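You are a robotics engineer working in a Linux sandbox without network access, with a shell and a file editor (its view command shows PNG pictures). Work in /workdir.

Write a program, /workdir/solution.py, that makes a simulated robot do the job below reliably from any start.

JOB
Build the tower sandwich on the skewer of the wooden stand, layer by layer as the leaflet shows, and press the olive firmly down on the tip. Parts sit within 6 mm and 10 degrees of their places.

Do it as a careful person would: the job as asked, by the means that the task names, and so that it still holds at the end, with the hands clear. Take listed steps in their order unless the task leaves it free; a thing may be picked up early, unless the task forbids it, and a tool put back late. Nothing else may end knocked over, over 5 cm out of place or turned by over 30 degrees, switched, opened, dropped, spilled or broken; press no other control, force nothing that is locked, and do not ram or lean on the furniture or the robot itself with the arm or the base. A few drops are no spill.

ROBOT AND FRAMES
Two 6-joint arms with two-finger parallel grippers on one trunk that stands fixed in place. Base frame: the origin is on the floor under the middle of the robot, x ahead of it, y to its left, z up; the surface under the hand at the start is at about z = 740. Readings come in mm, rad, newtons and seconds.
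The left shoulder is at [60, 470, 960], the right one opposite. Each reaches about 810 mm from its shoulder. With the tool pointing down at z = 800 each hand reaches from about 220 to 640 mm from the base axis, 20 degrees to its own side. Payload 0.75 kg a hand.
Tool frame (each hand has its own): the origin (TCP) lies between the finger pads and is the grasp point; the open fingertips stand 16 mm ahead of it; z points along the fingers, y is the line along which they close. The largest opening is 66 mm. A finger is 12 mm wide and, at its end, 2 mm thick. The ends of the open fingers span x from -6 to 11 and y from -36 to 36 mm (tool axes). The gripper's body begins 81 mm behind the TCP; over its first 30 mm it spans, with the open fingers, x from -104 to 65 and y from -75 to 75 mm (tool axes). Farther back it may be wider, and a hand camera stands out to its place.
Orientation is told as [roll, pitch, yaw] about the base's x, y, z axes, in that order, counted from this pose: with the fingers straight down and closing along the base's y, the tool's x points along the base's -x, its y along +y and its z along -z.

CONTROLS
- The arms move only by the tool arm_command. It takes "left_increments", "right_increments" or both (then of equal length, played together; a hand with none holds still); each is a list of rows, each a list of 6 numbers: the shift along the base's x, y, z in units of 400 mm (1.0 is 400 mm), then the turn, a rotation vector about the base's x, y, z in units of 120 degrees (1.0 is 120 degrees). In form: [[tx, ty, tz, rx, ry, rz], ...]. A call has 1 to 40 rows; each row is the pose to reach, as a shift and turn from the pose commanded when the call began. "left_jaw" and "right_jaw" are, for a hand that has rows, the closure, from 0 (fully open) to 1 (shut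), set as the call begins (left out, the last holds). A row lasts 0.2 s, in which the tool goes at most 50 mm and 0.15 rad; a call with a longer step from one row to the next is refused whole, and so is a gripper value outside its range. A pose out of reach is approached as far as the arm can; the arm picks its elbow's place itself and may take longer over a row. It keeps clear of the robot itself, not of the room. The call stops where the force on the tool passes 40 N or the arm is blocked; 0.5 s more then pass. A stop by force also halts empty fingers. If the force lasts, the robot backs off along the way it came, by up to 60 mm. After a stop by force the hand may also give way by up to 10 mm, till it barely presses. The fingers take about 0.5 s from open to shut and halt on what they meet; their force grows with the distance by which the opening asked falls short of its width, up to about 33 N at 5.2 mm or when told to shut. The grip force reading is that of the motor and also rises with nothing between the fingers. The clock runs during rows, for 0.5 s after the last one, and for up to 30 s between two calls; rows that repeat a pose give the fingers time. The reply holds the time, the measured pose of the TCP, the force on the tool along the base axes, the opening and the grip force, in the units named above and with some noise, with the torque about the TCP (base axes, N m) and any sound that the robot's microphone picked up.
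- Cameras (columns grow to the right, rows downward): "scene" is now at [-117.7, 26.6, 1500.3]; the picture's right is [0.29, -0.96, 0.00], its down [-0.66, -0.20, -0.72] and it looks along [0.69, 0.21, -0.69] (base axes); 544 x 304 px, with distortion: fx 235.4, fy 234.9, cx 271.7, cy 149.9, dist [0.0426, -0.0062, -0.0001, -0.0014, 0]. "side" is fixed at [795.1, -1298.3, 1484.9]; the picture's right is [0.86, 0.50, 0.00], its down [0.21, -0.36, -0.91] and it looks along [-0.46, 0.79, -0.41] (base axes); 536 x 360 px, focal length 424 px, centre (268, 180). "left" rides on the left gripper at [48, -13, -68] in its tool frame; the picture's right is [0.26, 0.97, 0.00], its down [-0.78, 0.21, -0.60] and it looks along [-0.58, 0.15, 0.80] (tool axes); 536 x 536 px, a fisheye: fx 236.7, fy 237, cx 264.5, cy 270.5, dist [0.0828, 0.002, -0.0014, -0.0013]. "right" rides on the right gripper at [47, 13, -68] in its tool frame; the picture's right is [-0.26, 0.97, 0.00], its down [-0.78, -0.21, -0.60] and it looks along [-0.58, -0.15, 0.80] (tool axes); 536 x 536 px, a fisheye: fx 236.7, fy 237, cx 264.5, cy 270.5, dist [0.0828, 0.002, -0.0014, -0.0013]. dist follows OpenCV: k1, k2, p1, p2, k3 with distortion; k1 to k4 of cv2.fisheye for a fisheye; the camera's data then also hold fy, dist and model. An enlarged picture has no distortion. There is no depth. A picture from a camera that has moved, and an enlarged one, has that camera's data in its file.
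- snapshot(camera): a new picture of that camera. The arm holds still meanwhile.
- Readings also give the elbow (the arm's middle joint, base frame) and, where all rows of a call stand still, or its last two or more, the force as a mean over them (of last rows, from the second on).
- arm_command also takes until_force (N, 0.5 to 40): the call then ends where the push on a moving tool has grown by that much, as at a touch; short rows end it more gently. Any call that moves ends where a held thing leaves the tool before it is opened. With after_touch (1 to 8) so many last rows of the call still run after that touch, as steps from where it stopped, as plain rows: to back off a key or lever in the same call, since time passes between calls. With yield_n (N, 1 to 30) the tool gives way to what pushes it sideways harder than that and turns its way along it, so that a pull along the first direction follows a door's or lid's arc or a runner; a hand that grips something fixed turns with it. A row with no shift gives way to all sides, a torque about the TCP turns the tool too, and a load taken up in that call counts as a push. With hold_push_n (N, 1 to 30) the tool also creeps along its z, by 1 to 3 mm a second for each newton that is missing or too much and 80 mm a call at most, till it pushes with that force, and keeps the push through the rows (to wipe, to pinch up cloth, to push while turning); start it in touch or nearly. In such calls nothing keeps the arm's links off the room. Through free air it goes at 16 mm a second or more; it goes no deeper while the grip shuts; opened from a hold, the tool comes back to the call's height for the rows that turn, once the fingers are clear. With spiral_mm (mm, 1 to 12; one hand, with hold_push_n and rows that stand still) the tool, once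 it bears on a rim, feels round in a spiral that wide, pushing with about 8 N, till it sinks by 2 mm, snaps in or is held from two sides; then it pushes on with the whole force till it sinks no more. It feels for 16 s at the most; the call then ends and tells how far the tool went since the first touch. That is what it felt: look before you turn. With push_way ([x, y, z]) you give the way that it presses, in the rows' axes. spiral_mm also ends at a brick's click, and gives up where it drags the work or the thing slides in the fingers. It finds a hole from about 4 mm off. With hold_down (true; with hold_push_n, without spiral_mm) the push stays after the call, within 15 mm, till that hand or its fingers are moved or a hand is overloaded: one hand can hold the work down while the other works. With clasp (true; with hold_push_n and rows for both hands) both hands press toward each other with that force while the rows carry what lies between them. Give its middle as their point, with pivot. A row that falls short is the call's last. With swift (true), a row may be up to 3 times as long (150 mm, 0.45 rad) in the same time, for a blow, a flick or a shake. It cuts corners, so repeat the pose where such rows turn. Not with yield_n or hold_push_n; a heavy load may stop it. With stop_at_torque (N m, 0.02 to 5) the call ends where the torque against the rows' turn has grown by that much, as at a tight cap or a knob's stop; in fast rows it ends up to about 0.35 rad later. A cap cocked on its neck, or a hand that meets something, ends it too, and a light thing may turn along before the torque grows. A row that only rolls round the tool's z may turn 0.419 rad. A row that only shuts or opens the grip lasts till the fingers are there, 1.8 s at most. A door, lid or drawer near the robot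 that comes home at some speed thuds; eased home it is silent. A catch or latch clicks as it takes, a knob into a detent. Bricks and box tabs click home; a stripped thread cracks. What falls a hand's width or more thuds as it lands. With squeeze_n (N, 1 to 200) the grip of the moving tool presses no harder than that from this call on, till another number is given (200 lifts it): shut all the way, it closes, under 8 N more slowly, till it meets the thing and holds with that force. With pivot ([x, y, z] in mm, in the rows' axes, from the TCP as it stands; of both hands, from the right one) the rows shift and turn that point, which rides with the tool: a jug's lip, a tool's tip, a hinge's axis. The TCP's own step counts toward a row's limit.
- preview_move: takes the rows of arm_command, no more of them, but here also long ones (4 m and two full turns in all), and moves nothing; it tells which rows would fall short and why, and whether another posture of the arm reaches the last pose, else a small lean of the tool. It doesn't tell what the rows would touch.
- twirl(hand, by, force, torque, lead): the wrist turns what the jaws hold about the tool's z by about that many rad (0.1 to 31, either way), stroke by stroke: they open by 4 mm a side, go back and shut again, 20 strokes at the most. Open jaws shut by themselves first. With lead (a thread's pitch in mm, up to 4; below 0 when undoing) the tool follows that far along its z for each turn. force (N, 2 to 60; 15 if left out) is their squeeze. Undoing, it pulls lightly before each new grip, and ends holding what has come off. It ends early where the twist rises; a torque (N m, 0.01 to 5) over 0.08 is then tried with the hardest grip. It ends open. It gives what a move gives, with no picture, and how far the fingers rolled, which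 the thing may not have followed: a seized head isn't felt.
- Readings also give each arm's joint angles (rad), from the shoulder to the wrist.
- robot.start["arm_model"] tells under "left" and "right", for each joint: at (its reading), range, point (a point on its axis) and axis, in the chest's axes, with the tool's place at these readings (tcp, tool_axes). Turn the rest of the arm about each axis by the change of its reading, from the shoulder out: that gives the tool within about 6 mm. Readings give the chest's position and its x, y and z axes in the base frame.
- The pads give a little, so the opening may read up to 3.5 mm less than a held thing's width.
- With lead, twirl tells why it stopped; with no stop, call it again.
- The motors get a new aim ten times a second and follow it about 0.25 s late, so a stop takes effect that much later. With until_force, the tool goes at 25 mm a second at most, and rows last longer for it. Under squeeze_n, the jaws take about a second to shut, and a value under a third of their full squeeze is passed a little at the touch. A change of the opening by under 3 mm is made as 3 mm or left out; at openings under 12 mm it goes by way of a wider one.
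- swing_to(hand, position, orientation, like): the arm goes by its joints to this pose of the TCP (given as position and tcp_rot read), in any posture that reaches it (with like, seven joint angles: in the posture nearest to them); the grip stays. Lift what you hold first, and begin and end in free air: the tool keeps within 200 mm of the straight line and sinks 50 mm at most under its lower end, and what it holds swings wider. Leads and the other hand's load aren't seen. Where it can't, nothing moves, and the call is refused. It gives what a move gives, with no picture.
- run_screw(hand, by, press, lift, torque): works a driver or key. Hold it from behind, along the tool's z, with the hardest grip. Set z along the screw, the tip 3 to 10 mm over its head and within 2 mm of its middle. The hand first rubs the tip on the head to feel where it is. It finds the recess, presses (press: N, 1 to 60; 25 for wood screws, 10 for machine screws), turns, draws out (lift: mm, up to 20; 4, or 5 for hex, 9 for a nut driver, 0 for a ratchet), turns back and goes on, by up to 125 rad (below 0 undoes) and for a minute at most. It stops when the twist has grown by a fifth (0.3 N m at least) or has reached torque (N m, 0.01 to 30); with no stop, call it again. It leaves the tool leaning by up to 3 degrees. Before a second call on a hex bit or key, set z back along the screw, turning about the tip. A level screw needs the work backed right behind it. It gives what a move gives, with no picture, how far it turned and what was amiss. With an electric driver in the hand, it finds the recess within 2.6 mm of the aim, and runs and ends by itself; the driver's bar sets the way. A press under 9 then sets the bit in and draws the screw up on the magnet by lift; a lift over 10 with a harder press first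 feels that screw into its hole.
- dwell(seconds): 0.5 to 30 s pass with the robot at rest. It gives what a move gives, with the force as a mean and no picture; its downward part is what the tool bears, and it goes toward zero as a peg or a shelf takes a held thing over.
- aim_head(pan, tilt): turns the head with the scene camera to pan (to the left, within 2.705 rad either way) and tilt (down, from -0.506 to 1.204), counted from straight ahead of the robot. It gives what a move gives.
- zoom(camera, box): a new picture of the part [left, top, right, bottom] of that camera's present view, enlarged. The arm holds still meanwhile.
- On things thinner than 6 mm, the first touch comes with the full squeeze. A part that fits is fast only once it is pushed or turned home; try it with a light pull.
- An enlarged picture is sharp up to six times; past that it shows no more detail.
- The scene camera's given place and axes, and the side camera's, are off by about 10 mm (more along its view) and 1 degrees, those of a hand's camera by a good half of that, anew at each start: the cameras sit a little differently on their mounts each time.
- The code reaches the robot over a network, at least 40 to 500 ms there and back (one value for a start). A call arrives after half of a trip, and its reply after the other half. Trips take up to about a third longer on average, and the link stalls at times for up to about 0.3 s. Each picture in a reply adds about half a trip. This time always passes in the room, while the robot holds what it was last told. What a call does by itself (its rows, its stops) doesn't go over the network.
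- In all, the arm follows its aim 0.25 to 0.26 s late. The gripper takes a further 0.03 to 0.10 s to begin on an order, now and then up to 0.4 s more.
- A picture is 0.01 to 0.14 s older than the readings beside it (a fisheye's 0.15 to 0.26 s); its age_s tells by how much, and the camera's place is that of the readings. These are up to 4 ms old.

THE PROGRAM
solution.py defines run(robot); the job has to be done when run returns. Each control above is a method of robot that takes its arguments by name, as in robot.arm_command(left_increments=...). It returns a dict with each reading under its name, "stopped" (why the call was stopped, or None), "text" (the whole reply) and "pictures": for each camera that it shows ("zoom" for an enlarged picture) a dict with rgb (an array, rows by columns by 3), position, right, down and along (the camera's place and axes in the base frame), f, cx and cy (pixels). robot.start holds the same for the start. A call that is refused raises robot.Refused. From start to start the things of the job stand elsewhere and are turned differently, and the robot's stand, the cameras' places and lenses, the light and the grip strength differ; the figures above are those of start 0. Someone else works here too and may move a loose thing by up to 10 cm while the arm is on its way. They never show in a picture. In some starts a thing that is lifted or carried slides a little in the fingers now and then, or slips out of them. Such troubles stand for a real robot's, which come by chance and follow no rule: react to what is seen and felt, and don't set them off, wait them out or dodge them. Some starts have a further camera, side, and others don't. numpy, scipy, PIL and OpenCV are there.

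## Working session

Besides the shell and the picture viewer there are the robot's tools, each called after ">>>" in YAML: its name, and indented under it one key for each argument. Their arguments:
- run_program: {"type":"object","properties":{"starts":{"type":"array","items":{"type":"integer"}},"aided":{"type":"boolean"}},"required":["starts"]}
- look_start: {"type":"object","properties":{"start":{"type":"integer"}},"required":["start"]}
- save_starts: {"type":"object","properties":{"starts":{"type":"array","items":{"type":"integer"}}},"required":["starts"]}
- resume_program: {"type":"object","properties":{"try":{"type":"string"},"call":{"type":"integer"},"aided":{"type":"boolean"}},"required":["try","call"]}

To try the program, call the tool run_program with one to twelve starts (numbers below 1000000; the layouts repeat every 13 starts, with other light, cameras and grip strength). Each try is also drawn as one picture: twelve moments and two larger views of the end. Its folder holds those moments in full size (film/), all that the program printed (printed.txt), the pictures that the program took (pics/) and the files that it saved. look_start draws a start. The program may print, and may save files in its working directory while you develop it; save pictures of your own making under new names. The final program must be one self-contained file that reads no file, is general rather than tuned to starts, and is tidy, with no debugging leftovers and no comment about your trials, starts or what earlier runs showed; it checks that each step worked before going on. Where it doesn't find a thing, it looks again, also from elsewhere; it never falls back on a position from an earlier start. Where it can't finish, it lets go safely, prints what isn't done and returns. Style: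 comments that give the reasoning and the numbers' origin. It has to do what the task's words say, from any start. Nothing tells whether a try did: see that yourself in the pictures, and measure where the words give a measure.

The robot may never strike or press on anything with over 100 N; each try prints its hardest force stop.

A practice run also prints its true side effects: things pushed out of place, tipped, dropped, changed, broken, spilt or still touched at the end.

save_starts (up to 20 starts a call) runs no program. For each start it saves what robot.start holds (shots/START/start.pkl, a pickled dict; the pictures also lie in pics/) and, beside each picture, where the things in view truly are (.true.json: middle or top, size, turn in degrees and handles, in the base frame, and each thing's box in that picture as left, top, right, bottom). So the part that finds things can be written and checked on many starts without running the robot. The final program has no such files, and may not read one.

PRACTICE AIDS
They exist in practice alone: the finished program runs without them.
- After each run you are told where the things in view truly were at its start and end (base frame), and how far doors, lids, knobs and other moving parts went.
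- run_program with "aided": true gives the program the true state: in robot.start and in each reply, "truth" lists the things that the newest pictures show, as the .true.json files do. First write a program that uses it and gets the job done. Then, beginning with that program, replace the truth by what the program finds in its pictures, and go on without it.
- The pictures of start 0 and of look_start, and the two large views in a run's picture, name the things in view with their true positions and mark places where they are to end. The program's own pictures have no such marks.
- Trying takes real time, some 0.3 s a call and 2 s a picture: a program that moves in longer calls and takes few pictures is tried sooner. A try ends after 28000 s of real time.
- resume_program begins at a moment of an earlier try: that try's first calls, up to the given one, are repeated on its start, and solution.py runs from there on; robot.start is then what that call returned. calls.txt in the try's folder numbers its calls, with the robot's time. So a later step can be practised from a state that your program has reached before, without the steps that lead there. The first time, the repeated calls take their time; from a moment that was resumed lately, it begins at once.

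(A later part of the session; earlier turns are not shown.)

```bash
cd /workdir && cat dev/parts/pa_job*
```

```text
# ---------------------------------------------------------------- the job

SQUEEZE = 5  # N; soft food keeps a dent from about 7 N on
ATTEMPTS = 12  # for each layer
SETBACKS = (Trouble, ValueError, IndexError, cv2.error)  # the last three where a picture makes no sense
# At this lean the fingers' lower edge, which slants by 23 degrees, lies level. PAD is the point on
# it, 12 mm from the tip, with which the olive is pressed: shut, the fingers are 14 mm wide there.
PRESSING_LEAN, PAD = -1.17, np.array([-6.9, 0, 4.6])


class Job:
    def __init__(self, robot):
        self.link = Link(robot)
        self.arms = [Arm(self.link, "left"), Arm(self.link, "right")]
        self.scene_error = np.zeros(6)
        self.table = Table()
        self.sought = Counter()  # the pieces that the hand cameras have last sought in vain
        self.moves = Counter()  # how often each kind has been moved before its turn
        self.jammed = False  # whether the olive has withstood a full press
        self.draw = np.random.default_rng(0).uniform

    @property
    def snapped(self):
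        return "snap" in self.link.sounds

    # Looking

    def parking(self, arm):
        """Before its own shoulder and high up, a hand hides nothing of the table."""
        return pose(leaning(0, 0.3), (300, arm.sign * 520, 1120))

    def park(self, arm, boxes):
        if np.linalg.norm(gap(arm.tool, self.parking(arm))[:3]) > 40:
            arm.travel(self.parking(arm), boxes, rest=0)

    def clear_view(self, pan):
        """Lift the hands over skewer and leaflet, wherever those are, park, and face the table."""
        for arm in self.arms:
            way_up = arm.line(arm.tool, shifted(arm.tool, UP * max(1090 - arm.tool[2, 3], 0)), 15)
            arm.follow(way_up[arm.slack(way_up) > 0.05], rest=0)  # as far as it reaches
        for arm in self.arms:
            arm.travel(self.parking(arm), [Box(500, 100, 0, 400, 700, 0, TIP_Z + 20)], rest=0)
        eye = np.array(self.link.robot.start["pictures"]["scene"]["position"])
        ahead = np.array([470, np.mean(WORK_Y), BOARD_Z]) - eye
        self.link.command("aim_head", pan=pan, tilt=float(np.arctan2(-ahead[2], ahead[0])))
        self.link.command("dwell", seconds=0.5)

    def overview(self):
        """The table, stitched from six enlarged parts of the scene camera's view."""
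        wide = self.link.picture("scene")
        tiles = []
        xs, ys = np.array([WORK_X[0], 480, WORK_X[1]]), np.linspace(*WORK_Y, 4)
        for i in range(2):
            for j in range(3):
                corners = wide.project([(x, y, BOARD_Z) for x in xs[i:i + 2] for y in ys[j:j + 2]])
                low = np.maximum(corners.min(axis=0) - 3, 0)
                high = np.minimum(corners.max(axis=0) + 3, wide.size)
                tiles.append(self.link.picture("scene", np.r_[low, high]))
        mosaic = stitch(wide, tiles)
        mosaic.frame = nudged(mosaic.given, self.scene_error)
        stamp(mosaic)  # DEV
        return mosaic

    def survey(self):
        for arm in self.arms:
            self.park(arm, self.table.boxes())
        snap(self)  # DEV
        self.table.read(self.overview(), [arm.held.kind for arm in self.holders()])

    def search(self):
        """Seek the missing pieces with the hand cameras: round the stand, then all over the table."""
        table = self.table
        everywhere = np.mgrid[260:800:90, -450:700:90, BOARD_Z:BOARD_Z + 1].reshape(3, -1).T
        for marks, count in ((ring(120, count=10)[0] + [*table.stand, BOARD_Z], 3), (everywhere, 6)):
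            for arm in self.arms:
                for tool in viewpoints(arm, marks, table.wide_berth(), count, self.draw):
                    if table.missing():
                        arm.travel(tool, table.wide_berth(), margin=40, opening=WIDEST)
                        picture = arm.look()
                        table.add_pieces(picture, 110, table.not_wood(picture))
                self.park(arm, table.wide_berth())
        self.sought = table.missing()

    def prepare(self, attempt):
        """Find the things, and calibrate arms and cameras on the pieces' holes. Each attempt
        looks with the head turned another way, and with the hands from other places."""
        self.clear_view(pan=(0.0, 0.15, -0.1)[attempt % 3])
        mosaic, table = self.overview(), Table()
        table.read(mosaic)
        self.table = table
        marked = [p for p in table.pieces if p.blob.hole is not None and p.tilt < 0.7]
        if len(marked) < 6:
            raise Trouble("too few of the pieces are to be seen")
        views = [[], []]
        for close in (False, True):
            marks, boxes = np.array([top_of(piece) for piece in marked]), table.wide_berth()
            for arm, pictures in zip(self.arms, views):
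                for tool in viewpoints(arm, marks, boxes, 12, self.draw, close):
                    arm.travel(tool, boxes, margin=30 if close else 50)
                    pictures.append(only_holes(arm.look()))
                self.park(arm, boxes)
            self.scene_error, agreeing = calibrate(self.arms, views, mosaic, marked)
            if min(agreeing) < 25:  # each gives two figures, and an arm has 21 unknowns
                raise Trouble("the cameras don't agree on where the pieces are")
            table = Table()
            table.read(self.overview())
            self.table = table
            note("agreeing", *agreeing)  # DEV
        note("board", np.array(table.board), np.array(table.leaflet[:1]))  # DEV
        for a in self.arms: note(np.round(np.where(Arm.SPREAD < 0.5, 1000, 1) * a.errors, 1))  # DEV

    def choose(self):
        """How to take which piece next."""
        table, kind = self.table, RECIPE[self.table.built]

        def move(piece):
            self.moves[piece.kind] += 1
            return Planner(self.arms, table, piece.kind).relay([piece])

        def first_of(pieces):  # no kind is moved about more than three times
            grips = (move(piece) for piece in pieces if self.moves[piece.kind] < 3)
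            return next((grip for grip in grips if grip.relay), NO_GRIP)

        grip = first_of(hemmed_in(self.arms, table))
        pieces = [piece for piece in table.pieces if piece.kind is kind]
        if grip is NO_GRIP:
            planner = Planner(self.arms, table, kind)
            grip = planner.relay(pieces, planner.direct(pieces))
        if grip.cost >= NO_GRIP.cost and pieces:  # its neighbours may be in the hand's way
            apart = {piece: np.linalg.norm(piece.middle - pieces[0].middle) for piece in table.pieces}
            grip = first_of(piece for piece in sorted(apart, key=apart.get) if 0 < apart[piece] < 100)
        if grip.cost >= NO_GRIP.cost:  # they may have been seen badly, so they are sought anew
            table.pieces = [piece for piece in table.pieces if piece not in pieces]
            raise Trouble(f"no {kind.name} lies where it can be gripped")
        note("LAYER", table.built + 1, str(grip.piece), "tilt %.2f" % grip.piece.tilt, grip.arm.side, "lean", grip.lean, "cost %.1f" % grip.cost, "heading %.0f" % np.degrees(heading_of(grip.frame)), "RELAY" * grip.relay)  # DEV
        return grip

    # Picking up and setting down

    def locate(self, arm, piece):
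        """The piece as the hand camera sees it. The overview's slanting look helps with the tilt."""
        for _ in range(3):
            picture = arm.look(piece.middle, piece.kind.width * 0.7 + 14)
            outlines = [outline_of(picture, piece, 12)]
            frame, misfit = explain(piece.kind, outlines, self.table.supports())
            note("  locate", frame[:3, 3] - piece.middle, frame[:3, 2], "%.2f" % misfit)  # DEV
            if np.linalg.norm(frame[:3, 3] - piece.middle) < 6:
                break
            piece = Piece(piece.kind, frame)  # so far off, its outline may have been cut short
        if piece.blob:
            outlines.append(Outline(piece.blob, piece.middle))
            outlines[1].noise *= 2
            frame, misfit = explain(piece.kind, outlines, self.table.supports())
            note("    both", frame[:3, 3] - piece.middle, frame[:3, 2], "%.2f" % misfit)  # DEV
        if misfit > 1.8:
            raise Trouble(f"the {piece.kind.name} doesn't lie as it seemed to")
        if piece.kind is OLIVE and abs(frame[2, 2]) < 0.5:  # on its side: its top has no hole
            if (frame[:3, 2] @ outlines[0].axes[:, 2] < 0) != (outlines[0].hole is None):
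                frame = frame @ pose(turn(0, np.pi))
        return Piece(piece.kind, frame, piece.blob)

    def take(self, grip):
        """Grip a piece and lift it."""
        arm, piece, kind, table = grip.arm, grip.piece, grip.piece.kind, self.table
        hand = hand_on(kind, grip.lean)
        for _ in range(3):
            arm.travel(raised(grip.frame @ hand, HOVER), table.boxes(), opening=opening_for(kind))
            table.pieces.remove(piece)  # if it isn't found here, it has to be sought anew
            piece = self.locate(arm, piece)
            table.pieces.append(piece)
            grips = grips_on(arm, piece, grip.lean, table, grip.relay)
            if not grips:
                raise Trouble(f"the {kind.name} can't be gripped as planned")
            grip = min(grips, key=lambda other: other.cost + 20 * np.linalg.norm(
                gap(arm.tool, other.frame @ hand)[3:]))
            step = gap(arm.tool, raised(grip.frame @ hand, HOVER))
            if np.linalg.norm(step[:2]) < 10 and np.linalg.norm(step[3:]) < 0.25:
                break
        arm.glide(raised(grip.frame @ hand, piece.surface[:, 2].max() - piece.middle[2] + 10), rest=1)
        try:
            arm.settle(grip.frame @ hand, level=1.5, stride=6)
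            note("  at grip", gap(grip.frame @ hand, arm.tool) * [1, 1, 1, 57.3, 57.3, 57.3])  # DEV
            arm.follow([], rest=5, opening=0, squeeze_n=SQUEEZE)
            frame = np.linalg.inv(arm.tool) @ grip.frame
            frame[1, 3] = 0  # the jaws have centred it, and turned it square to themselves
            frame[:3, :3] = from_rotvec(np.cross(frame[:3, 1], [0, 1, 0])) @ frame[:3, :3]
            arm.held = Piece(kind, frame)
            self.check_grip(arm, grip.relay)
        except Trouble:
            self.leave(arm, kind)
            raise
        table.pieces.remove(piece)
        arm.glide(raised(arm.tool, HOVER), rest=0)
        self.check_grip(arm, grip.relay)

    def check_grip(self, arm, relay=False):
        """Soft food gives by an eighth in the grip, and the pads by a little more."""
        kind, width = arm.held.kind, arm.reading("width")
        sizes = [kind.width] + [kind.height] * (relay and is_stout(kind))
        if not 0.75 * min(sizes) - 2 < width < max(sizes) + 4:
            raise Trouble(f"the {kind.name} isn't in the fingers as it should be")

    def measure_held(self, arm, swing=False):
        """Find the held piece's hole, as it may have slid; returns by how much it has."""
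        self.check_grip(arm)
        held, tool = arm.held, arm.tool
        picture = arm.look((tool @ held.frame)[:3, 3], 20)
        picture.frame = np.linalg.inv(tool) @ picture.frame
        squash = min((arm.reading("width") + 1) / held.kind.width, 1)
        if held.kind is OLIVE:
            found, clarity = sight_outline(picture, held, squash, 8)
        else:
            found, clarity = sight_hole(picture, held, squash, 11)
        swung, sure = found, 0
        if swing and held.kind is not OLIVE:
            swung, sure = sight_swing(picture, found, squash)
        note("  held", (np.linalg.inv(held.frame) @ found.frame)[:2, 3], "%.2f" % clarity, "swing %.1f %.2f" % (np.degrees(to_rotvec((np.linalg.inv(held.frame) @ swung.frame)[:3, :3])[1]), sure), "width", arm.reading("width"), arm.reading("gripper_force"))  # DEV
        if clarity < 0.38:
            raise Trouble(f"the {held.kind.name} sits awry in the fingers")
        arm.held = swung if sure > 0.56 else found
        return np.linalg.norm(found.middle - held.middle)

    def leave(self, arm, kind):
        """Open the fingers round a piece that lies on the table, and lift them off it."""
        arm.held = None
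        arm.follow([], rest=2, opening=opening_for(kind))
        arm.glide(raised(arm.tool, HOVER), rest=0)

    def set_down(self, arm):
        """Lay the held piece level on a free spot of the board."""
        kind, table = arm.held.kind, self.table
        hand = np.linalg.inv(arm.held.frame)
        # A little higher, if the fingertips would touch the board first.
        hand = shifted(hand, UP * max(0.5, 2.5 - kind.height / 2 - place(hand, FINGERTIP)[:, 2].min()))
        frame = Planner(self.arms, table, kind).staging(arm, hand)[1]
        if frame is None:
            raise Trouble(f"there is no room to set the {kind.name} down")
        note("  set down at", frame[:3, 3], "%.0f" % np.degrees(heading_of(frame)))  # DEV
        arm.travel(raised(frame @ hand, HOVER), table.boxes(), rest=1)
        try:
            arm.glide(raised(frame @ hand, 10), rest=1)
            arm.settle(frame @ hand, level=3, stride=4)
        finally:  # if it has slid, it meets the board sooner
            table.pieces.append(Piece(kind, frame))
            self.leave(arm, kind)

    # Threading

    def aim(self, arm):
        """Bring the held piece's hole over the tip. Returns the tool's pose as a function of the
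        height of the piece's middle."""
        kind, table = arm.held.kind, self.table
        cost, heading = Planner(self.arms, table, kind).threading(arm, np.linalg.inv(arm.held.frame))
        if cost == np.inf:
            raise Trouble(f"the {kind.name} sits awry in the fingers")
        skewer, over = table.stand, TIP_Z + kind.height / 2

        def tool_at(level):
            return upright(*skewer, level, heading) @ np.linalg.inv(arm.held.frame)

        arm.travel(shifted(tool_at(over + 22), sighting_shift(arm, heading)), table.boxes())
        skewer, clarity = sight_tip(arm.look(np.r_[skewer, TIP_Z - 8], 25), skewer, 4.5)
        note("  tip", skewer - table.stand, "%.2f" % clarity, "heading %.0f cost %.1f" % (np.degrees(heading), cost))  # DEV
        if clarity < 0.27:  # what chance edges reach
            raise Trouble("the skewer's tip isn't where it should be")
        # The overview has the tip to 2 mm, so a faint sighting only counts in part.
        skewer = table.stand + (skewer - table.stand) * min((clarity - 0.2) / 0.25, 1)
        arm.glide(tool_at(over + 20), rest=1)
        for _ in range(3):
            slid = self.measure_held(arm)
            arm.settle(tool_at(over + 6), height=4, stride=6)
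            if slid < 1.5:
                return tool_at
        raise Trouble(f"the {kind.name} keeps sliding in the fingers")

    def thread(self, arm):
        """Take the held piece down the skewer and leave it on the layer below."""
        kind = arm.held.kind
        tool_at = self.aim(arm)
        end = Planner(self.arms, self.table, kind).release_level(np.linalg.inv(arm.held.frame))
        level = TIP_Z - 10 + kind.height / 2
        try:
            arm.glide(tool_at(level), stride=4)
            note("  through", gap(tool_at(level), arm.tool)[:3])  # DEV
            # Had it met the tip beside the hole, it would have been pushed aside in the fingers.
            if self.measure_held(arm) > 3:
                raise Trouble(f"the {kind.name} has missed the tip")
        except Trouble:
            arm.glide(shifted(arm.tool, 45 * UP), stride=6)
            raise
        try:
            for level in np.linspace(level, end + 6, max(int((level - end + 54) / 60), 0) + 1)[1:]:
                arm.glide(tool_at(level), stride=10, rest=1)
            arm.settle(tool_at(end), level=2.5, height=2.5, stride=3, rest=2)
            note("  down", gap(tool_at(end), arm.tool)[:3], arm.reading("force"), arm.reading("width"))  # DEV
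        finally:  # wherever the way down ends, the piece slides on by itself
            arm.held = None
            arm.follow([], rest=2, opening=opening_for(kind))
            # Straight up at first: drawing back, the soft arm dips and would brush the layers.
            arm.glide(shifted(arm.tool, 12 * UP), stride=4, rest=1)
            arm.glide(arm.tool @ pose(position=-45 * UP), rest=1)
        arm.look(np.r_[self.table.stand, end], 40)  # DEV

    def press(self):
        """Press on the olive's flat top with the side of the shut fingers till it snaps home."""
        table = self.table
        axes = leaning(np.radians(np.arange(0, 360, 5)), PRESSING_LEAN)
        tools = pose(axes, np.r_[table.stand, UNDERSIDES[-1] + OLIVE.height] - axes @ PAD)
        paths = np.stack([raised(tools, height) for height in (35, 0, -8)], axis=1)
        costs = np.array([path_costs(arm, paths, [table.board] + table.tower()[:-1], table.loose(), 1)
                          for arm in self.arms])
        if costs.min() == np.inf:
            raise Trouble("no hand can reach the top of the olive")
        # Of the ways that cost alike, the one with the most room in the joints.
        costs -= 0.1 * np.array([arm.slack(arm.angles_for(tools)) for arm in self.arms])
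        side, way = np.unravel_index(costs.argmin(), costs.shape)
        arm, tool = self.arms[side], tools[way]
        note("PRESS", arm.side, way * 5, "%.2f" % costs.min())  # DEV
        arm.travel(raised(tool, 35), table.boxes(), opening=0, squeeze_n=SQUEEZE)
        arm.settle(raised(tool, 5), level=1.5, height=2.5, stride=6)
        # It snaps at about 12 N, where up to 18 are read. A hand 9 mm lower has missed it.
        pushed = 0
        while not (self.snapped or self.jammed) and pushed < 50 and gap(tool, arm.tool)[2] > -9:
            pushed += 2.5
            self.jammed = bool(arm.push(2.5)) or arm.reading("mean force")[2] > 25
            note("  press", gap(tool, arm.tool)[:3], arm.reading("force"))  # DEV
        arm.push(-pushed)
        arm.follow(arm.line(arm.tool, raised(arm.tool, 60), 8))
        if not self.snapped:
            raise Trouble("the olive hasn't snapped home")

    def take_off(self):
        """An olive that leans on the tip doesn't snap. Lift it off, to be put on afresh."""
        table, self.jammed = self.table, False
        planner = Planner(self.arms, table.grown(len(RECIPE) - 1), OLIVE)
        if not planner.ways:
            raise Trouble("no hand can reach the olive")
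        arm, lean = min(planner.ways, key=lambda way: planner.ways[way] + abs(way[1] - BEST_LEAN))
        hand = hand_on(OLIVE, lean)
        heading = planner.threading(arm, hand)[1]
        tool = upright(*table.stand, UNDERSIDES[-1] + OLIVE.height / 2, heading) @ hand
        note("TAKE OFF", arm.side, lean, "%.0f" % np.degrees(heading))  # DEV
        arm.travel(raised(tool, HOVER), table.boxes(), opening=opening_for(OLIVE))
        arm.glide(raised(tool, 22), rest=1)
        arm.settle(tool, level=1.5, stride=6)
        arm.follow([], rest=5, opening=0, squeeze_n=SQUEEZE)
        arm.held = Piece(OLIVE, np.linalg.inv(hand))
        arm.glide(raised(tool, HOVER), stride=4)

    # The whole job

    def holders(self):
        """The arms that still hold a piece. Where it has slipped out, the fingers have shut."""
        for arm in self.arms:
            if arm.reading("width") < 5:
                arm.held = None
        return [arm for arm in self.arms if arm.held]

    def advance(self):
        """Look at the table, and do what is then to be done next. Returns whether all is done."""
        table = self.table
        self.survey()
        if self.holders():  # after a mishap, it is laid down and taken afresh
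            self.set_down(self.holders()[0])
        elif table.built == len(RECIPE):
            if self.snapped:
                return True
            if self.jammed:
                self.take_off()
            else:
                self.press()
        else:
            kind = RECIPE[table.built]
            if table.missing() - self.sought or all(p.kind is not kind for p in table.pieces):
                self.search()
            grip = self.choose()
            self.take(grip)
            if grip.relay:
                self.set_down(grip.arm)
            else:
                self.measure_held(grip.arm, swing=True)
                self.thread(grip.arm)
                for arm in self.arms:
                    arm.mishaps = []
        return False

    def build(self):
        """Work till all is done, or till one layer has used up its attempts."""
        attempts, prepared = Counter(), False
        while attempts[self.table.built] < ATTEMPTS:
            attempts[self.table.built] += 1
            try:
                if not prepared:
                    self.prepare(attempts[0] - 1)
                    prepared = True
                if self.advance():
                    return True
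            except SETBACKS as trouble:
                trace()  # DEV
                print(f"Layer {min(self.table.built + 1, len(RECIPE))}: {trouble}.")
                for arm in self.arms:
                    arm.mishaps.append(arm.tool)
        return False

    def give_up(self):
        """Lay down what is held, and take the hands away."""
        try:
            for arm in self.holders():
                self.set_down(arm)
            for arm in self.arms if self.table.board else []:
                self.park(arm, self.table.boxes())
        except SETBACKS as trouble:
            print(f"The hands aren't clear: {trouble}.")


def run(robot):
    job = Job(robot)
    if job.build():
        print("All layers are on the skewer, and the olive has snapped home.")
        return
    job.give_up()
    left = [kind.name for kind in RECIPE[job.table.built:]]
    print("Not done:", ", ".join(left + ["pressing the olive down"]) + ".")
```

```bash
cd /workdir && cat dev/t70.py; cat dev/t69.py; cat dev/load.py; cat dev/sub.py; cat dev/build.sh; cat dev/exp_off.py
```

```text
# where round the disc can a piece be shoved?
exec(open('/workdir/dev/load.py').read())
job=offline('036_start404',668); T=job.table; T.leaflet=[]; T.board=Box(500,90,0,200,438,0,BOARD_Z)
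for stand in ((393,22),(450,120),(510,100)):
  T.stand=np.array(stand,float)
  for kind,n in ((CHERRY,0),(CHERRY,17),(CUCUMBER,13),(MEDIUM_TOAST,12)):
    for g in (0,10,25):
        s=''; t=time.time()
        for a in np.radians(np.arange(-60,61,20)):
            p=Piece(kind,upright(*(T.stand+(75+g+kind.width/2)*np.array([np.cos(a),np.sin(a)])),BOARD_Z+kind.height/2,a))
            T.pieces=[p]
            b=cheapest(shoves_for(job.arms,p,T.grown(n)))
            s+=' X      ' if b.cost>=100 else ' %s%4.0f/%-2.0f'%(b.arm.side[0],np.degrees(np.arctan2(b.shift[1],b.shift[0])-a),b.cost)
        print(stand,'%-14s'%kind.name,'%2d'%n,'gap %2d'%g,s,'%.1f s'%((time.time()-t)/7),flush=True)
# where round the disc can a piece not be gripped?
exec(open('/workdir/dev/load.py').read())
job=offline('036_start404',668); T=job.table; T.pieces=[]; T.leaflet=[]
for stand in ((393,22),(450,120),(510,100)):
  T.stand=np.array(stand,float)
  for kind,n in ((CHERRY,0),(CHERRY,17),(CUCUMBER,0),(CUCUMBER,13),(MEDIUM_TOAST,12)):
    for g in (3,10,25):
        s=''
        for a in np.radians(np.arange(-180,180,20)):
            p=Piece(kind,upright(*(T.stand+(75+g+kind.width/2)*np.array([np.cos(a),np.sin(a)])),BOARD_Z+kind.height/2,a))
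            best=100
            for gr in carrying_grips(job.arms,p,T.grown(n)):
                best=min(best,gr.cost)
                if best<4: break
            s+='X' if best>=100 else '.' if best<4 else str(min(int(best),9))
        print(stand,'%-14s'%kind.name,'%2d'%n,'gap %2d'%g,s,flush=True)
import glob,pickle,sys,json,os,time
_src=''.join(open(f).read() for f in sorted(glob.glob('/workdir/dev/parts/p*.py')))
open('/tmp/joined.py','w').write(_src)
exec(compile(_src,'/tmp/joined.py','exec'))
np.set_printoptions(precision=2,suppress=True,linewidth=220)
def save(img,name='m'): cv2.imwrite(f'/workdir/dev/out/{name}.png',np.clip(img,0,255).astype(np.uint8)[...,::-1] if img.ndim==3 else np.clip(img,0,255).astype(np.uint8))
def truth(s):
    seen={}
    for f in glob.glob(f'/workdir/shots/{s%13}/pics/*.true.json'):
        for t in json.load(open(f))['things']: seen[(t['name'],tuple(t['centre']))]=t
    return list(seen.values())
class Replay:
    """serves the recorded replies in order"""
    class Refused(Exception): pass
    def __init__(s,run):
        d=read_rec(run); s.start=d['start']; s.log=d['log']; s.i=0; s.base=d.get('base',0)
    def reply(s,i):
        r=dict(s.log[i][2])
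        if r.get('pictures'): r['pictures']={k:dict(v,rgb=cv2.imdecode(v['rgb'],1)) for k,v in r['pictures'].items()}
        return r
    def __getattr__(s,name):
        def f(**kw):
            if s.i>=len(s.log): raise EOFError
            assert s.log[s.i][0]==name,(s.i,s.log[s.i][0],name)
            s.i+=1; return s.reply(s.i-1)
        return f
_r=open('/workdir/dev/rec.py').read(); exec(_r[_r.index('def restore'):_r.index('def resumed')])
def snap(job): pass
def stamp(m): pass
def trace(): import traceback; traceback.print_exc()
def offline(run,call,recal=True):
    """job in the state saved at or before a call; .pic(i) gives the calibrated picture of call i, .mosaic(i) the overview that starts at call i"""
    rp=Replay(run); job=Job(rp); job.rp=rp; st=pickle.load(open(f'/workdir/runs/{run}/state.pkl','rb'))['states']
    restore(job,([s for s in st if s['call']<=call] or st[:1])[-1])
    if recal and os.path.exists(f'/workdir/runs/{run}/recal.pkl'):
        es,job.scene_error=pickle.load(open(f'/workdir/runs/{run}/recal.pkl','rb'))
        for a,e in zip(job.arms,es): a.errors=e
    def at(i):
        j=i-1-rp.base
        while j>=0 and rp.log[j][0] in('zoom','snapshot'): j-=1
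        job.link.readings=rp.reply(j) if j>=0 else rp.start
    def pic(i):
        at(i); cam=rp.log[i-1-rp.base][1]['camera']; P=Picture(list(rp.reply(i-1-rp.base)['pictures'].values())[0],job.link.tints[cam])
        if cam!='scene': arm=job.arms[cam=='right']; P.angles=arm.angles; arm.relocate(P)
        return P
    def mosaic(i):
        m=stitch(pic(i),[pic(i+k) for k in range(1,7)]); m.frame=nudged(m.given,job.scene_error); return m
    job.at,job.pic,job.mosaic=at,pic,mosaic
    v=([s for s in st if s['call']<=call] or st[:1])[-1].get('view')
    if v: job.table.view=mosaic(v[1]) if v[0]==run else offline(v[0],0).mosaic(v[1]); job.table.view.frame=nudged(job.table.view.given,job.scene_error)
    at(call)
    return job
def sheet(ims,cols,size,name='m'):
    ims=[cv2.resize(np.asarray(i,np.float32),(size,size),interpolation=cv2.INTER_AREA) for i in ims]
    ims+=[ims[0]*0]*(-len(ims)%cols)
    save(np.vstack([np.hstack(ims[i:i+cols]) for i in range(0,len(ims),cols)]),name)
def poly(im,px,c): cv2.polylines(im,[(px*16).astype(np.int32)],True,c,1,cv2.LINE_8,4)
def note(*a): print(*a)
NAMES={'large toast square':LARGE_TOAST,'medium toast square':MEDIUM_TOAST,'small toast square':SMALL_TOAST,'chicken patty':PATTY,'cheddar square':CHEDDAR,'tomato round':TOMATO,'omelette square':OMELETTE,'sausage round':SAUSAGE,'cucumber round':CUCUMBER}
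def from_truth(s):
    class R: start=pickle.load(open(f'/workdir/shots/{s}/start.pkl','rb')); Refused=Exception
    job=Job(R)
    for t in truth(s):
        if 'stand' in t['name']: job.table.stand=np.array(t['centre'][:2]); job.table.grain=np.radians(t['yaw'])
        elif t['name'] in NAMES: job.table.pieces.append(Piece(NAMES[t['name']],upright(*t['centre'],np.radians(t['yaw']))))
    job.table.board=Box(457,90,0,159,438,0,BOARD_Z)
    return job

def heading_of(frame): return np.arctan2(frame[1, 0], frame[0, 0])
import glob
def sub(p,a,b):
    p=(glob.glob('/workdir/dev/parts/'+p+'*.py') or ['/workdir/dev/'+p])[0]; s=open(p).read(); assert s.count(a)==1,(p,a,s.count(a)); open(p,'w').write(s.replace(a,b))
def between(p,a,b,new):
    p=(glob.glob('/workdir/dev/parts/'+p+'*.py') or ['/workdir/dev/'+p])[0]; s=open(p).read(); assert s.count(a)==1,(p,a,s.count(a)); i=s.index(a); j=s.index(b,i) if b else len(s); open(p,'w').write(s[:i]+new+s[j:])
#!/bin/bash
# build.sh [experiment.py] : dev build with recorder;  build.sh final : clean build
cd /workdir
if [ "$1" = final ]; then cat dev/parts/p*.py | grep -v '# DEV$' > solution.py
else cat dev/parts/p*.py $1 dev/rec.py > solution.py; fi
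python3 -m py_compile solution.py


def run(robot):
    job = resumed(robot, "030_start316", 782)
    job.table.built = 19
    job.prepare = lambda: None
    print(job.build())
```

```bash
cd /workdir && cat dev/parts/p0* dev/parts/p1* dev/parts/p4*
```

```text
"""Build the tower sandwich on the skewer. Lengths are in mm, angles in rad."""

from collections import Counter, namedtuple
from copy import copy
from functools import cache, cached_property, partial

import cv2
import numpy as np
from scipy import ndimage
from scipy.optimize import least_squares, linear_sum_assignment
from scipy.spatial.transform import Rotation

TABLE_Z = 740.0  # given with the job
BOARD_Z = TABLE_Z + 12  # the cutting board is 12 mm thick
WORK_X, WORK_Y = (180, 880), (-540, 760)  # the part of the table that the hands can reach

# Sizes and colours of the things, measured in the cameras' pictures. A thing is a square with
# rounded corners (round where corner = width / 2) whose upper and lower edges are rounded off
# by `bevel` = (across, along its hole). Colour is hue in degrees, saturation, and brightness
# relative to the board.
Kind = namedtuple("Kind", "name width height corner bevel colour")
LARGE_TOAST = Kind("large toast", 54.3, 12, 6.5, (1.2, 1), (33.5, 0.57, 0.83))
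MEDIUM_TOAST = Kind("medium toast", 44.6, 12, 5.5, (1.2, 1), (33.5, 0.57, 0.83))
SMALL_TOAST = Kind("small toast", 33.8, 12, 4, (1.2, 1), (33.5, 0.57, 0.83))
PATTY = Kind("chicken patty", 53.5, 13, 26.75, (6, 2.5), (25, 0.64, 0.66))
CHEDDAR = Kind("cheddar", 44, 9, 3, (0.7, 0.5), (34.5, 0.76, 1.08))
TOMATO = Kind("tomato", 49.5, 9, 24.75, (1, 1), (8.5, 0.74, 0.96))
OMELETTE = Kind("omelette", 48.5, 11, 8, (2, 2), (49, 0.52, 1.06))
SAUSAGE = Kind("sausage", 41.6, 10, 20.8, (1, 1), (10, 0.37, 1.0))
CUCUMBER = Kind("cucumber", 36.6, 9, 18.3, (1, 0.7), (82, 0.25, 1.0))
FRANKFURTER = Kind("frankfurter", 24, 16, 12, (1, 1), (14.5, 0.61, 0.66))
CHERRY = Kind("cherry tomato", 26, 22, 13, (5, 11), (4, 0.8, 0.75))
OLIVE = Kind("olive", 19.3, 27, 9.65, (3.7, 13.5), (67, 0.59, 0.51))
PLATE = Kind("stand", 150, 16, 75, (3, 2), (26.5, 0.53, 0.62))  # the stand's wooden disc
PLATE_TOP = BOARD_Z + 20
TIP_Z = BOARD_Z + 245

# The leaflet's layers, from the bottom up.
RECIPE = [LARGE_TOAST, PATTY, CHEDDAR, TOMATO, LARGE_TOAST, OMELETTE, SAUSAGE, TOMATO,
          MEDIUM_TOAST, CHEDDAR, SAUSAGE, CUCUMBER, MEDIUM_TOAST, CUCUMBER, SMALL_TOAST,
          FRANKFURTER, SMALL_TOAST, CHERRY, OLIVE]
# The height of each layer's underside. The olive's blind hole takes the tip's last 12.5 mm.
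UNDERSIDES = np.cumsum([PLATE_TOP] + [kind.height for kind in RECIPE[:-1]], dtype=float)
UNDERSIDES[-1] = TIP_Z - 12.5


class Trouble(Exception):
    """A step that did not work."""


# ---------------------------------------------------------------- geometry

UP = np.array([0.0, 0.0, 1.0])
TOOL_DOWN = np.diag([-1.0, 1.0, -1.0])  # the tool's axes at roll = pitch = yaw = 0


def turn(axis, angle):
    """Rotation matrix (or a stack of them) about coordinate axis 0, 1 or 2."""
    angle = np.asarray(angle, float)
    i, j = (axis + 1) % 3, (axis + 2) % 3
    matrix = np.zeros(angle.shape + (3, 3))
    matrix[..., axis, axis] = 1
    matrix[..., i, i] = matrix[..., j, j] = np.cos(angle)
    matrix[..., j, i] = np.sin(angle)
    matrix[..., i, j] = -np.sin(angle)
    return matrix


def from_rotvec(vector):
    return cv2.Rodrigues(np.array(vector, float))[0]


def to_rotvec(matrix):
    return Rotation.from_matrix(matrix).as_rotvec()


def pose(rotation=np.eye(3), position=(0, 0, 0)):
    """4 x 4 pose (or a stack of them)."""
    result = np.zeros(np.shape(rotation)[:-2] + (4, 4))
    result[..., :3, :3], result[..., :3, 3], result[..., 3, 3] = rotation, position, 1
    return result


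def shifted(frame, shift):
    return pose(frame[:3, :3], frame[:3, 3] + shift)


def nudged(frame, step):
    """The pose after a shift step[:3] and a turn step[3:] about its own origin."""
    return pose(from_rotvec(step[3:6]) @ frame[:3, :3], frame[:3, 3] + step[:3])


def gap(start, end):
    """The step for nudged() that leads from one pose to another."""
    return np.r_[end[:3, 3] - start[:3, 3], to_rotvec(end[:3, :3] @ start[:3, :3].T)]


def place(frame, points):
    """Points given in a frame (or a stack of frames), in the frame's parent."""
    return points @ np.swapaxes(frame[..., :3, :3], -1, -2) + frame[..., None, :3, 3]


def unit(vectors):
    return vectors / np.linalg.norm(vectors, axis=-1, keepdims=True)


def angle_between(a, b):
    return np.arccos(np.clip(np.sum(unit(a) * unit(b), axis=-1), -1, 1))


def leaning(yaw, lean):
    """Tool axes with the fingers leaning from straight down toward the heading yaw."""
    return turn(2, yaw) @ turn(1, -lean) @ TOOL_DOWN


class Chain:
    """One arm's kinematics, with sizes and ranges taken from robot.start["arm_model"].

    Its own six angles: heading, upper arm's rise, elbow's bend, forearm's roll,
    wrist's bend, hand's roll. The last three axes meet, so the inverse is closed.
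    """

    AXES = (2, 1, 1, 0, 1, 0)
    SENSE = np.array([1, -1, 1, 1, 1, 1])
    READINGS = [0, 1, 3, 4, 5, 6]  # the third of the seven readings is a fixed joint
    LINK_TO_TOOL = np.array([[0.0, 0, 1], [0, 1, 0], [-1, 0, 0]])

    def __init__(self, model, chest):
        points = np.array(model["point"])[[1, 3, 5]] + chest
        tcp = np.array(model["tcp"]) + chest
        self.shoulder = points[0]
        self.lengths = np.linalg.norm(np.diff(np.vstack([points, tcp]), axis=0), axis=1)
        at = np.array(model["at"])[self.READINGS]
        angles = self.inverse(pose(np.array(model["tool_axes"]).T, tcp))
        given_axes = np.array(model["axis"])[self.READINGS]
        self.sign = np.sign(np.sum(self.links(angles)[2] * given_axes, axis=1))
        self.zero = angles - self.sign * at
        ranges = np.array(model["range"])[self.READINGS]
        self.low, self.high = np.sort(self.zero + self.sign * ranges.T, axis=0)

    def from_readings(self, readings):
        return self.zero + self.sign * np.array(readings)[self.READINGS]

    def links(self, angles):
        """Tool pose, a point on each joint's axis, and the axes; angles may be a stack."""
        rotation, point, points, axes = np.eye(3), self.shoulder, [], []
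        reach = (0, self.lengths[0], self.lengths[1], 0, 0, self.lengths[2])
        for joint, axis in enumerate(self.AXES):
            rotation = rotation @ turn(axis, self.SENSE[joint] * angles[..., joint])
            axes.append(self.SENSE[joint] * rotation[..., axis])
            points.append(np.broadcast_to(point, axes[-1].shape))
            point = point + reach[joint] * rotation[..., 0]
        return pose(rotation @ self.LINK_TO_TOOL, point), np.stack(points, -2), np.stack(axes, -2)

    def forward(self, angles):
        return self.links(angles)[0]

    def inverse(self, tool):
        """Elbow-up angles with the wrist bent downward; NaN where out of reach."""
        upper, fore, hand = self.lengths
        wrist = tool[..., :3, 3] - hand * tool[..., :3, 2] - self.shoulder
        span = np.linalg.norm(wrist, axis=-1)
        cosine = (span ** 2 - upper ** 2 - fore ** 2) / (2 * upper * fore)
        bend = np.arccos(np.where(np.abs(cosine) <= 1, cosine, np.nan))
        heading = np.arctan2(wrist[..., 1], wrist[..., 0])
        rise = (np.arcsin(wrist[..., 2] / span)
                + np.arctan2(fore * np.sin(bend), upper + fore * np.cos(bend)))
        forearm = turn(2, heading) @ turn(1, bend - rise)
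        rest = np.swapaxes(forearm, -1, -2) @ tool[..., :3, :3] @ self.LINK_TO_TOOL.T
        return np.stack([heading, rise, bend, np.arctan2(rest[..., 1, 0], -rest[..., 2, 0]),
                         np.arccos(np.clip(rest[..., 0, 0], -1, 1)),
                         np.arctan2(rest[..., 0, 1], rest[..., 0, 2])], axis=-1)

    def levers(self, angles):
        """Lever (m) of the hand's weight about each joint, which makes it sag."""
        tool, points, axes = self.links(angles)
        middle = (tool[..., :3, 3] + points[..., 5, :]) / 2
        return np.sum(axes * np.cross(middle[..., None, :] - points, -UP), axis=-1) / 1000


# ---------------------------------------------------------------- moving

WIDEST = 66  # the fingers' largest opening

# An obstacle: an upright prism from the floor to `top`, with rounded corners.
Box = namedtuple("Box", "x y yaw half_x half_y corner top")


def post(x, y, radius, top):
    return Box(x, y, 0, radius, radius, radius, top)


# What the arms refuse to enter of the robot's own body: its base plate and two pillars.
BODY = [Box(0, 0, 0, 200, 900, 0, 828), post(60, 470, 115, 1000), post(60, -470, 115, 1000)]


def box_around(piece):
    kind, top = piece.kind, piece.surface[:, 2].max()
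    if piece.tilt > 0.15:
        reach = np.linalg.norm((piece.surface - piece.middle)[:, :2], axis=1).max()
        return post(*piece.middle[:2], reach, top)
    yaw = np.arctan2(piece.frame[1, 0], piece.frame[0, 0])
    return Box(*piece.middle[:2], yaw, kind.width / 2, kind.width / 2, kind.corner, top)


def sideways(boxes, points):
    """Level distance of each point from each box (last axis); negative inside."""
    x, y, yaw, half_x, half_y, corner, _ = np.array(boxes).T
    dx, dy = points[..., 0, None] - x, points[..., 1, None] - y
    a = np.abs(dx * np.cos(yaw) + dy * np.sin(yaw)) - half_x + corner
    b = np.abs(dy * np.cos(yaw) - dx * np.sin(yaw)) - half_y + corner
    return np.hypot(np.maximum(a, 0), np.maximum(b, 0)) + np.minimum(np.maximum(a, b), 0) - corner


def clearance(boxes, centres, radii, table=True):
    """Least gap between a set of balls (or each of a stack of sets) and the boxes or table."""
    side, above = sideways(boxes, centres), centres[..., 2, None] - np.array(boxes)[:, 6]
    apart = np.where((side > 0) & (above > 0), np.hypot(side, above), np.maximum(side, above))
    floor = centres[..., 2] - TABLE_Z if table else np.inf
    return (np.minimum(apart.min(axis=-1), floor) - radii).min(axis=-1)


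# The hand as the other hand's camera shows it, in the tool frame. A finger is a wedge; each
# section gives z, its span along x, and its span outward from the fingertip's inner face.
FINGER = [(14.7, -2.5, 8, 0, 2), (8, -5.5, 9.5, 0.7, 5.5), (0, -9, 11, 1.5, 9),
          (-12, -14, 13.5, 2.5, 15), (-30, -23, 18, 4, 24), (-50, -31, 28, 6, 29),
          (-68, -24, 20, 6, 29)]
# Balls (x, y, z, radius) of the left hand: rail, hand camera, wrist, and the block on its back.
PALM = ([(-3, y, -88, 24) for y in range(-57, 58, 19)] + [(53, -13, -82, 13), (30, -8, -85, 10)]
        + [(-15, 0, -118, 30), (-15, 0, -155, 32), (0, 0, -195, 35)]
        + [(-55, 0, -122, 16)] + [(-90, y, -114, 23) for y in (-12, 0, 12)])


@cache
def hand_balls(sign, opening):
    """Balls (x, y, z, radius in the tool frame) that fill the hand; sign is +1 for the left."""
    balls = [(x, sign * y, z, radius) for x, y, z, radius in PALM]
    for z, back, front, inner, outer in FINGER:
        radius = (outer - inner) / 2
        balls += [(x, side * (opening / 2 + inner + radius), z, radius)
                  for x in (back + radius, front - radius) for side in (-1, 1)]
    return np.array(balls, float)


class Link:
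    """The robot, its latest readings, and the sounds that it has heard."""

    def __init__(self, robot):
        self.robot, self.readings, self.sounds = robot, robot.start, ""
        self.tints = {name: tint_of(data["rgb"]) for name, data in robot.start["pictures"].items()}

    def command(self, name, **arguments):
        try:
            self.readings = getattr(self.robot, name)(**arguments)
        except self.robot.Refused as refusal:
            raise Trouble(f"the robot refused {name}: {refusal}") from refusal
        self.sounds += str(self.readings.get("heard", ""))
        return self.readings["stopped"]

    def picture(self, camera, box=None):
        if box is None:
            data = self.robot.snapshot(camera=camera)["pictures"][camera]
        else:
            data = self.robot.zoom(camera=camera, box=[int(v) for v in box])["pictures"]["zoom"]
        return Picture(data, self.tints[camera])


class Arm:
    """One arm. Poses handed in and out are true ones, as far as the calibration knows."""

    # The unknown errors and their likely sizes: six joints' zeros, sag of the four loaded
    # joints (rad per m of lever), the place and tilt of the arm's foot, the camera's place and aim.
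    SPREAD = np.array([0.02, 0.02, 0.02, 0.05, 0.05, 0.05, 0.005, 0.006, 0.01, 0.01,
                       1, 1, 2, 0.005, 0.005, 5, 5, 5, 0.012, 0.012, 0.012])
    LONGEST_ROW = np.array([49, 0.145])  # the robot allows 50 mm and 0.15 rad
    STRIDE = np.array([36, 0.12])  # per row, on long moves
    # By so much, at the least, friction lets each joint stay behind its aim.
    FRICTION = np.array([0.002, 0.016, 0.005, 0.002, 0.003, 0.002])
    STIFFNESS = np.array([200, 250, 380, 55, 80, 20])  # N m per rad, after the force readings

    def __init__(self, link, side):
        self.link, self.side, self.sign = link, side, 1 if side == "left" else -1
        start = link.robot.start
        self.chain = Chain(start["arm_model"][side], np.array(start["chest position"]))
        self.errors = np.zeros(len(self.SPREAD))
        self.lead = np.zeros(6)  # how far each joint's aim is ahead of it
        self.lens = Picture(start["pictures"][side], link.tints[side])
        self.mount = np.linalg.inv(self.read) @ self.lens.given
        self.held = None  # the piece in the fingers, with its pose in the tool frame
        self.mishaps = []  # the tool's poses in which a step of the present layer has failed

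    def reading(self, name):
        return self.link.readings[f"{self.side}_{name}"]

    @property
    def read(self):
        rotation = Rotation.from_euler("xyz", self.reading("tcp_rot")).as_matrix()
        return pose(rotation @ TOOL_DOWN, self.reading("position"))

    @property
    def angles(self):
        """The joints' own readings are coarser than the tool's, so they only tell the posture."""
        coarse = self.chain.from_readings(self.reading("joint angles"))
        fine = self.chain.inverse(self.read)
        return fine if np.abs(fine - coarse).max() < 0.05 else coarse

    @property
    def tool(self):
        return self.correction(self.angles, self.errors) @ self.read

    def joint_errors(self, angles, errors):
        return errors[:6] + np.r_[0, errors[6:10], 0] * self.chain.levers(angles)

    def foot_error(self, errors):
        shoulder = self.chain.shoulder
        true_foot = pose(from_rotvec([*errors[13:15], 0]), shoulder + errors[10:13])
        return true_foot @ pose(position=-shoulder)

    @staticmethod
    def mount_error(errors):
        return pose(from_rotvec(errors[18:21]), errors[15:18])

    def correction(self, angles, errors):
        """Takes a pose that is read at these angles to the true one."""
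        true = self.foot_error(errors) @ self.chain.forward(angles + self.joint_errors(angles, errors))
        return true @ np.linalg.inv(self.chain.forward(angles))

    @property
    def camera(self):
        """The hand camera's true pose in the tool frame."""
        return self.mount @ self.mount_error(self.errors)

    def angles_for(self, tool):
        """The angles to be read when the tool is truly at this pose (or stack of poses)."""
        true = self.chain.inverse(np.linalg.inv(self.foot_error(self.errors)) @ tool)
        return true - self.joint_errors(true - self.errors[:6], self.errors)

    def slack(self, angles):
        """How far the posture is from the joints' stops, a straight elbow and a straight wrist."""
        low = np.maximum(self.chain.low + 0.03, [-1.9, 0, 0.38, -2.8, 0.2, -2.9])
        high = np.minimum(self.chain.high - 0.05, [1.9, 2.3, 2.6, 2.8, 2.1, 2.9])
        return np.nan_to_num(np.minimum(angles - low, high - angles), nan=-1).min(axis=-1)

    def clearance(self, boxes, angles, opening=None, table=True):
        """Least gap of hand and forearm from the boxes at these angles (or stack). With no
        opening given, the hand is taken as it is, with what it holds."""
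        balls = hand_balls(self.sign, round(opening or self.reading("width")))
        if self.held and not opening:
            balls = np.vstack([balls, [*self.held.middle, 0.6 * self.held.kind.width]])
        tool, joints, _ = self.chain.links(angles + self.joint_errors(angles, self.errors))
        share = np.linspace(0, 1, 9)[:, None]
        forearm = joints[..., 2, None, :] * (1 - share) + joints[..., 4, None, :] * share
        centres = np.concatenate([place(tool, balls[:, :3]), forearm], axis=-2)
        centres = place(self.foot_error(self.errors), centres)
        return clearance(boxes, centres, np.r_[balls[:, 3], [45] * len(share)], table)

    def send(self, steps, **options):
        """One call with these steps from the commanded pose. Returns why it stopped, if so."""
        rows = np.array(steps) / ([400] * 3 + [np.radians(120)] * 3)
        return self.link.command("arm_command", **options, **{f"{self.side}_increments": rows.tolist()})

    def push(self, newtons):
        """Press down harder by this force, or less hard. Each joint's aim goes ahead by as much as
        the joint will give, so the tool doesn't creep sideways. In free air it sinks instead."""
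        tool, joints, axes = self.chain.links(self.angles)
        torques = np.sum(axes * np.cross(tool[:3, 3] - joints, -newtons * UP), axis=1) / 1000
        step = gap(tool, self.chain.forward(self.angles + torques / self.STIFFNESS))
        shares = np.r_[np.linspace(0, 1, int(abs(newtons) / 3) + 4)[1:], [1] * 4]
        return self.send(shares[:, None] * step)

    def follow(self, path, rest=3, opening=None, **options):
        """Move through these angles, a row each, then rest so that the soft joints settle.

        The rows are reckoned from where the tool has got to, which cancels its sag. A joint that
        turns back has its aim carried across the friction at once. Returns why it stopped, if so.
        """
        path = np.array([self.angles, *path])
        start, aims = self.chain.forward(path[0] + self.lead), []
        for before, after in zip(path, path[1:]):
            self.lead = np.clip(self.lead + 10 * (after - before), -self.FRICTION, self.FRICTION)
            last = aims[-1] if aims else start
            step = gap(last, self.chain.forward(after + self.lead))
            parts = int(np.max(np.linalg.norm(step.reshape(2, 3), axis=1) / self.LONGEST_ROW)) + 1
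            aims += [nudged(last, step * (part + 1) / parts) for part in range(parts)]
        aims += [aims[-1] if aims else start] * rest
        if opening is not None:
            options[f"{self.side}_jaw"] = float(np.clip(1 - opening / WIDEST, 0, 1))
        while aims:
            steps = [gap(start, aim) for aim in aims[:40]]
            # A row's turn is told from the call's start, and must stay below half a circle.
            count = next((i for i, s in enumerate(steps) if np.linalg.norm(s[3:]) > 2.9), len(steps))
            stopped = self.send(steps[:count], **options)
            if stopped:
                return stopped
            start, aims = aims[count - 1], aims[count:]
        return None

    def line(self, start, end, stride):
        """Angles along a straight line between two poses."""
        step = gap(start, end)
        size = max(np.linalg.norm(step[:3]) / stride, np.linalg.norm(step[3:]) / self.STRIDE[1])
        shares = np.linspace(0, 1, int(size) + 2)[1:]
        return self.angles_for(np.array([nudged(start, step * share) for share in shares]))

    def glide(self, target, stride=15, **options):
        """Go straight to a near pose."""
        path = self.line(self.tool, target, stride)
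        if self.slack(path).min() < min(self.slack(self.angles), 0) - 0.1:
            raise Trouble(f"the {self.side} arm can't reach that far")
        self.arrive(target, self.follow(path, **options))

    def arrive(self, target, stopped):
        """Check a move. The soft joints end up to 15 mm off; more than 30 means it fell short."""
        if stopped:
            raise Trouble(f"the {self.side} arm {stopped}")
        if np.linalg.norm(gap(target, self.tool)[:3]) > 30:
            raise Trouble(f"the {self.side} arm fell short of its aim")

    def settle(self, target, level=1.0, height=1.5, **options):
        """Go straight to a near pose, and correct what the joints' friction leaves over."""
        for _ in range(4):
            self.glide(target, **options)
            off = gap(target, self.tool)
            if np.linalg.norm(off[:2]) < level and abs(off[2]) < height:
                return
        if np.linalg.norm(off[:2]) > level + 2 or abs(off[2]) > height + 4:
            raise Trouble(f"the {self.side} arm doesn't get to its aim")

    def sweep(self, start, end, fineness=1):
        """Angles along an even move of all joints, a row's stride apart."""
        shares = np.linspace(0, 1, 9)[:, None]
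        tools = self.chain.forward(start + (end - start) * shares)
        shift = np.linalg.norm(np.diff(tools[:, :3, 3], axis=0), axis=1).max()
        twist = np.linalg.norm(np.diff(tools[:, :3, :3], axis=0), axis=(1, 2)).max() / np.sqrt(2)
        rows = max(8 * shift / self.STRIDE[0], 8 * twist / self.STRIDE[1],
                   np.abs(end - start).max() / 0.15)
        return start + (end - start) * np.linspace(0, 1, int(rows * fineness) + 2)[1:, None]

    def route(self, goal, boxes, margin):
        """Corner postures of a short way to the goal that keeps a margin from the boxes."""
        start = self.angles
        ends = self.clearance(boxes, np.array([start, goal]))
        body = min(self.clearance(BODY, np.array([start, goal]), table=False).min() - 1, 5)

        def cost(a, b):
            """A leg's length, and a fine for each mm by which it comes too near."""
            angles = self.sweep(a, b, 2)
            tips, room = self.chain.forward(angles)[:, :3, 3], self.clearance(boxes, angles)
            if room.min() < min(*ends, 8) - 3 or self.clearance(BODY, angles, table=False).min() < body:
                return np.inf
            # The ends may be closer to things than the margin, which builds up from there.
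            needed = np.min([np.linalg.norm(tips - self.chain.forward(end)[:3, 3], axis=1) * 0.25
                             + there - 1 for end, there in zip((start, goal), ends)], axis=0)
            return length(a, b) + max(np.max(np.minimum(needed, margin) - room), 0)

        def length(a, b):  # the weights tell roughly how far each joint moves the hand
            return np.linalg.norm((b - a) * [3, 3, 2, 0.5, 1, 0.3])

        def detours(angles):
            tool = self.chain.forward(angles)
            inward = np.r_[unit((self.chain.shoulder - tool[:3, 3])[:2]), 0]
            asides = [back * inward for back in (0, 60, 140, 240)] + [
                side * np.cross(UP, inward) for side in (-140, -60, 60, 140)]
            shifts = [up * UP + aside for up in (0, 40, 90, 160, 240, 340) for aside in asides]
            vias = self.chain.inverse(np.array([shifted(tool, shift) for shift in shifts[1:]]))
            return [(angles, 0)] + [(via, cost(angles, via)) for via in vias[self.slack(vias) > 0]]

        firsts, lasts, best, way = detours(start), detours(goal), np.inf, None
        pairs = [(first + last + length(a, b), a, b) for a, first in firsts for b, last in lasts]
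        for least, a, b in sorted(pairs, key=lambda pair: pair[0]):
            if least >= best:
                break
            total = least - length(a, b) + cost(a, b)
            if total < best:
                best, way = total, [start, a, b, goal]
        if way is None:
            raise Trouble(f"the {self.side} arm finds no free way")
        return way

    def travel(self, target, boxes, margin=20, **options):
        """Go to a far pose, round the boxes."""
        goal = self.angles_for(target)
        if self.slack(goal) < -0.02:
            raise Trouble(f"the {self.side} arm can't reach that pose")
        for _ in range(3):
            way, path = self.route(goal, boxes, margin), []
            for a, b in zip(way, way[1:]):
                if a is not b:  # a repeated pose keeps the trailing arm from cutting the corner
                    path += path[-1:] + list(self.sweep(a, b))
            stopped = self.follow(path, **options)
            if stopped or np.linalg.norm(gap(target, self.tool)[:3]) < 30:
                break
            # A call ends at a row that is out of reach: draw the hand in a little and go on.
            self.follow([self.angles + [0, 0.1, 0.15, 0, 0, 0]], rest=0)
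        self.arrive(target, stopped)
        # The sag has changed on the way, so the shoulder may now be at either side of its friction.
        # Its torque tells which: about -3 N m when it was last driven up, and 2 N m when down.
        _, joints, axes = self.chain.links(self.angles)
        torque = axes[1] @ np.cross(joints[4] - joints[1], self.reading("force")) / 1000
        self.lead[1] = self.FRICTION[1] * np.interp(torque, (-2, 1), (1, -1))

    def look(self, point=None, radius=0):
        """A picture from the hand; enlarged round a ball if one is given."""
        box = None
        if point is not None:
            self.lens.frame = self.tool @ self.camera
            middle = self.lens.project(point)[0]
            half = 250 * np.arctan2(radius, np.linalg.norm(point - self.lens.frame[:3, 3]))
            half = np.clip(half, 45, 200)  # a box of 90 px is the sharp limit of six times
            middle = np.clip(middle, half, self.lens.size - half)
            box = np.r_[middle - half, middle + half]
        picture = self.link.picture(self.side, box)
        picture.angles = self.angles
        self.relocate(picture)
        return picture

    def relocate(self, picture):
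        picture.frame = (self.correction(picture.angles, self.errors) @ picture.given
                         @ self.mount_error(self.errors))
```

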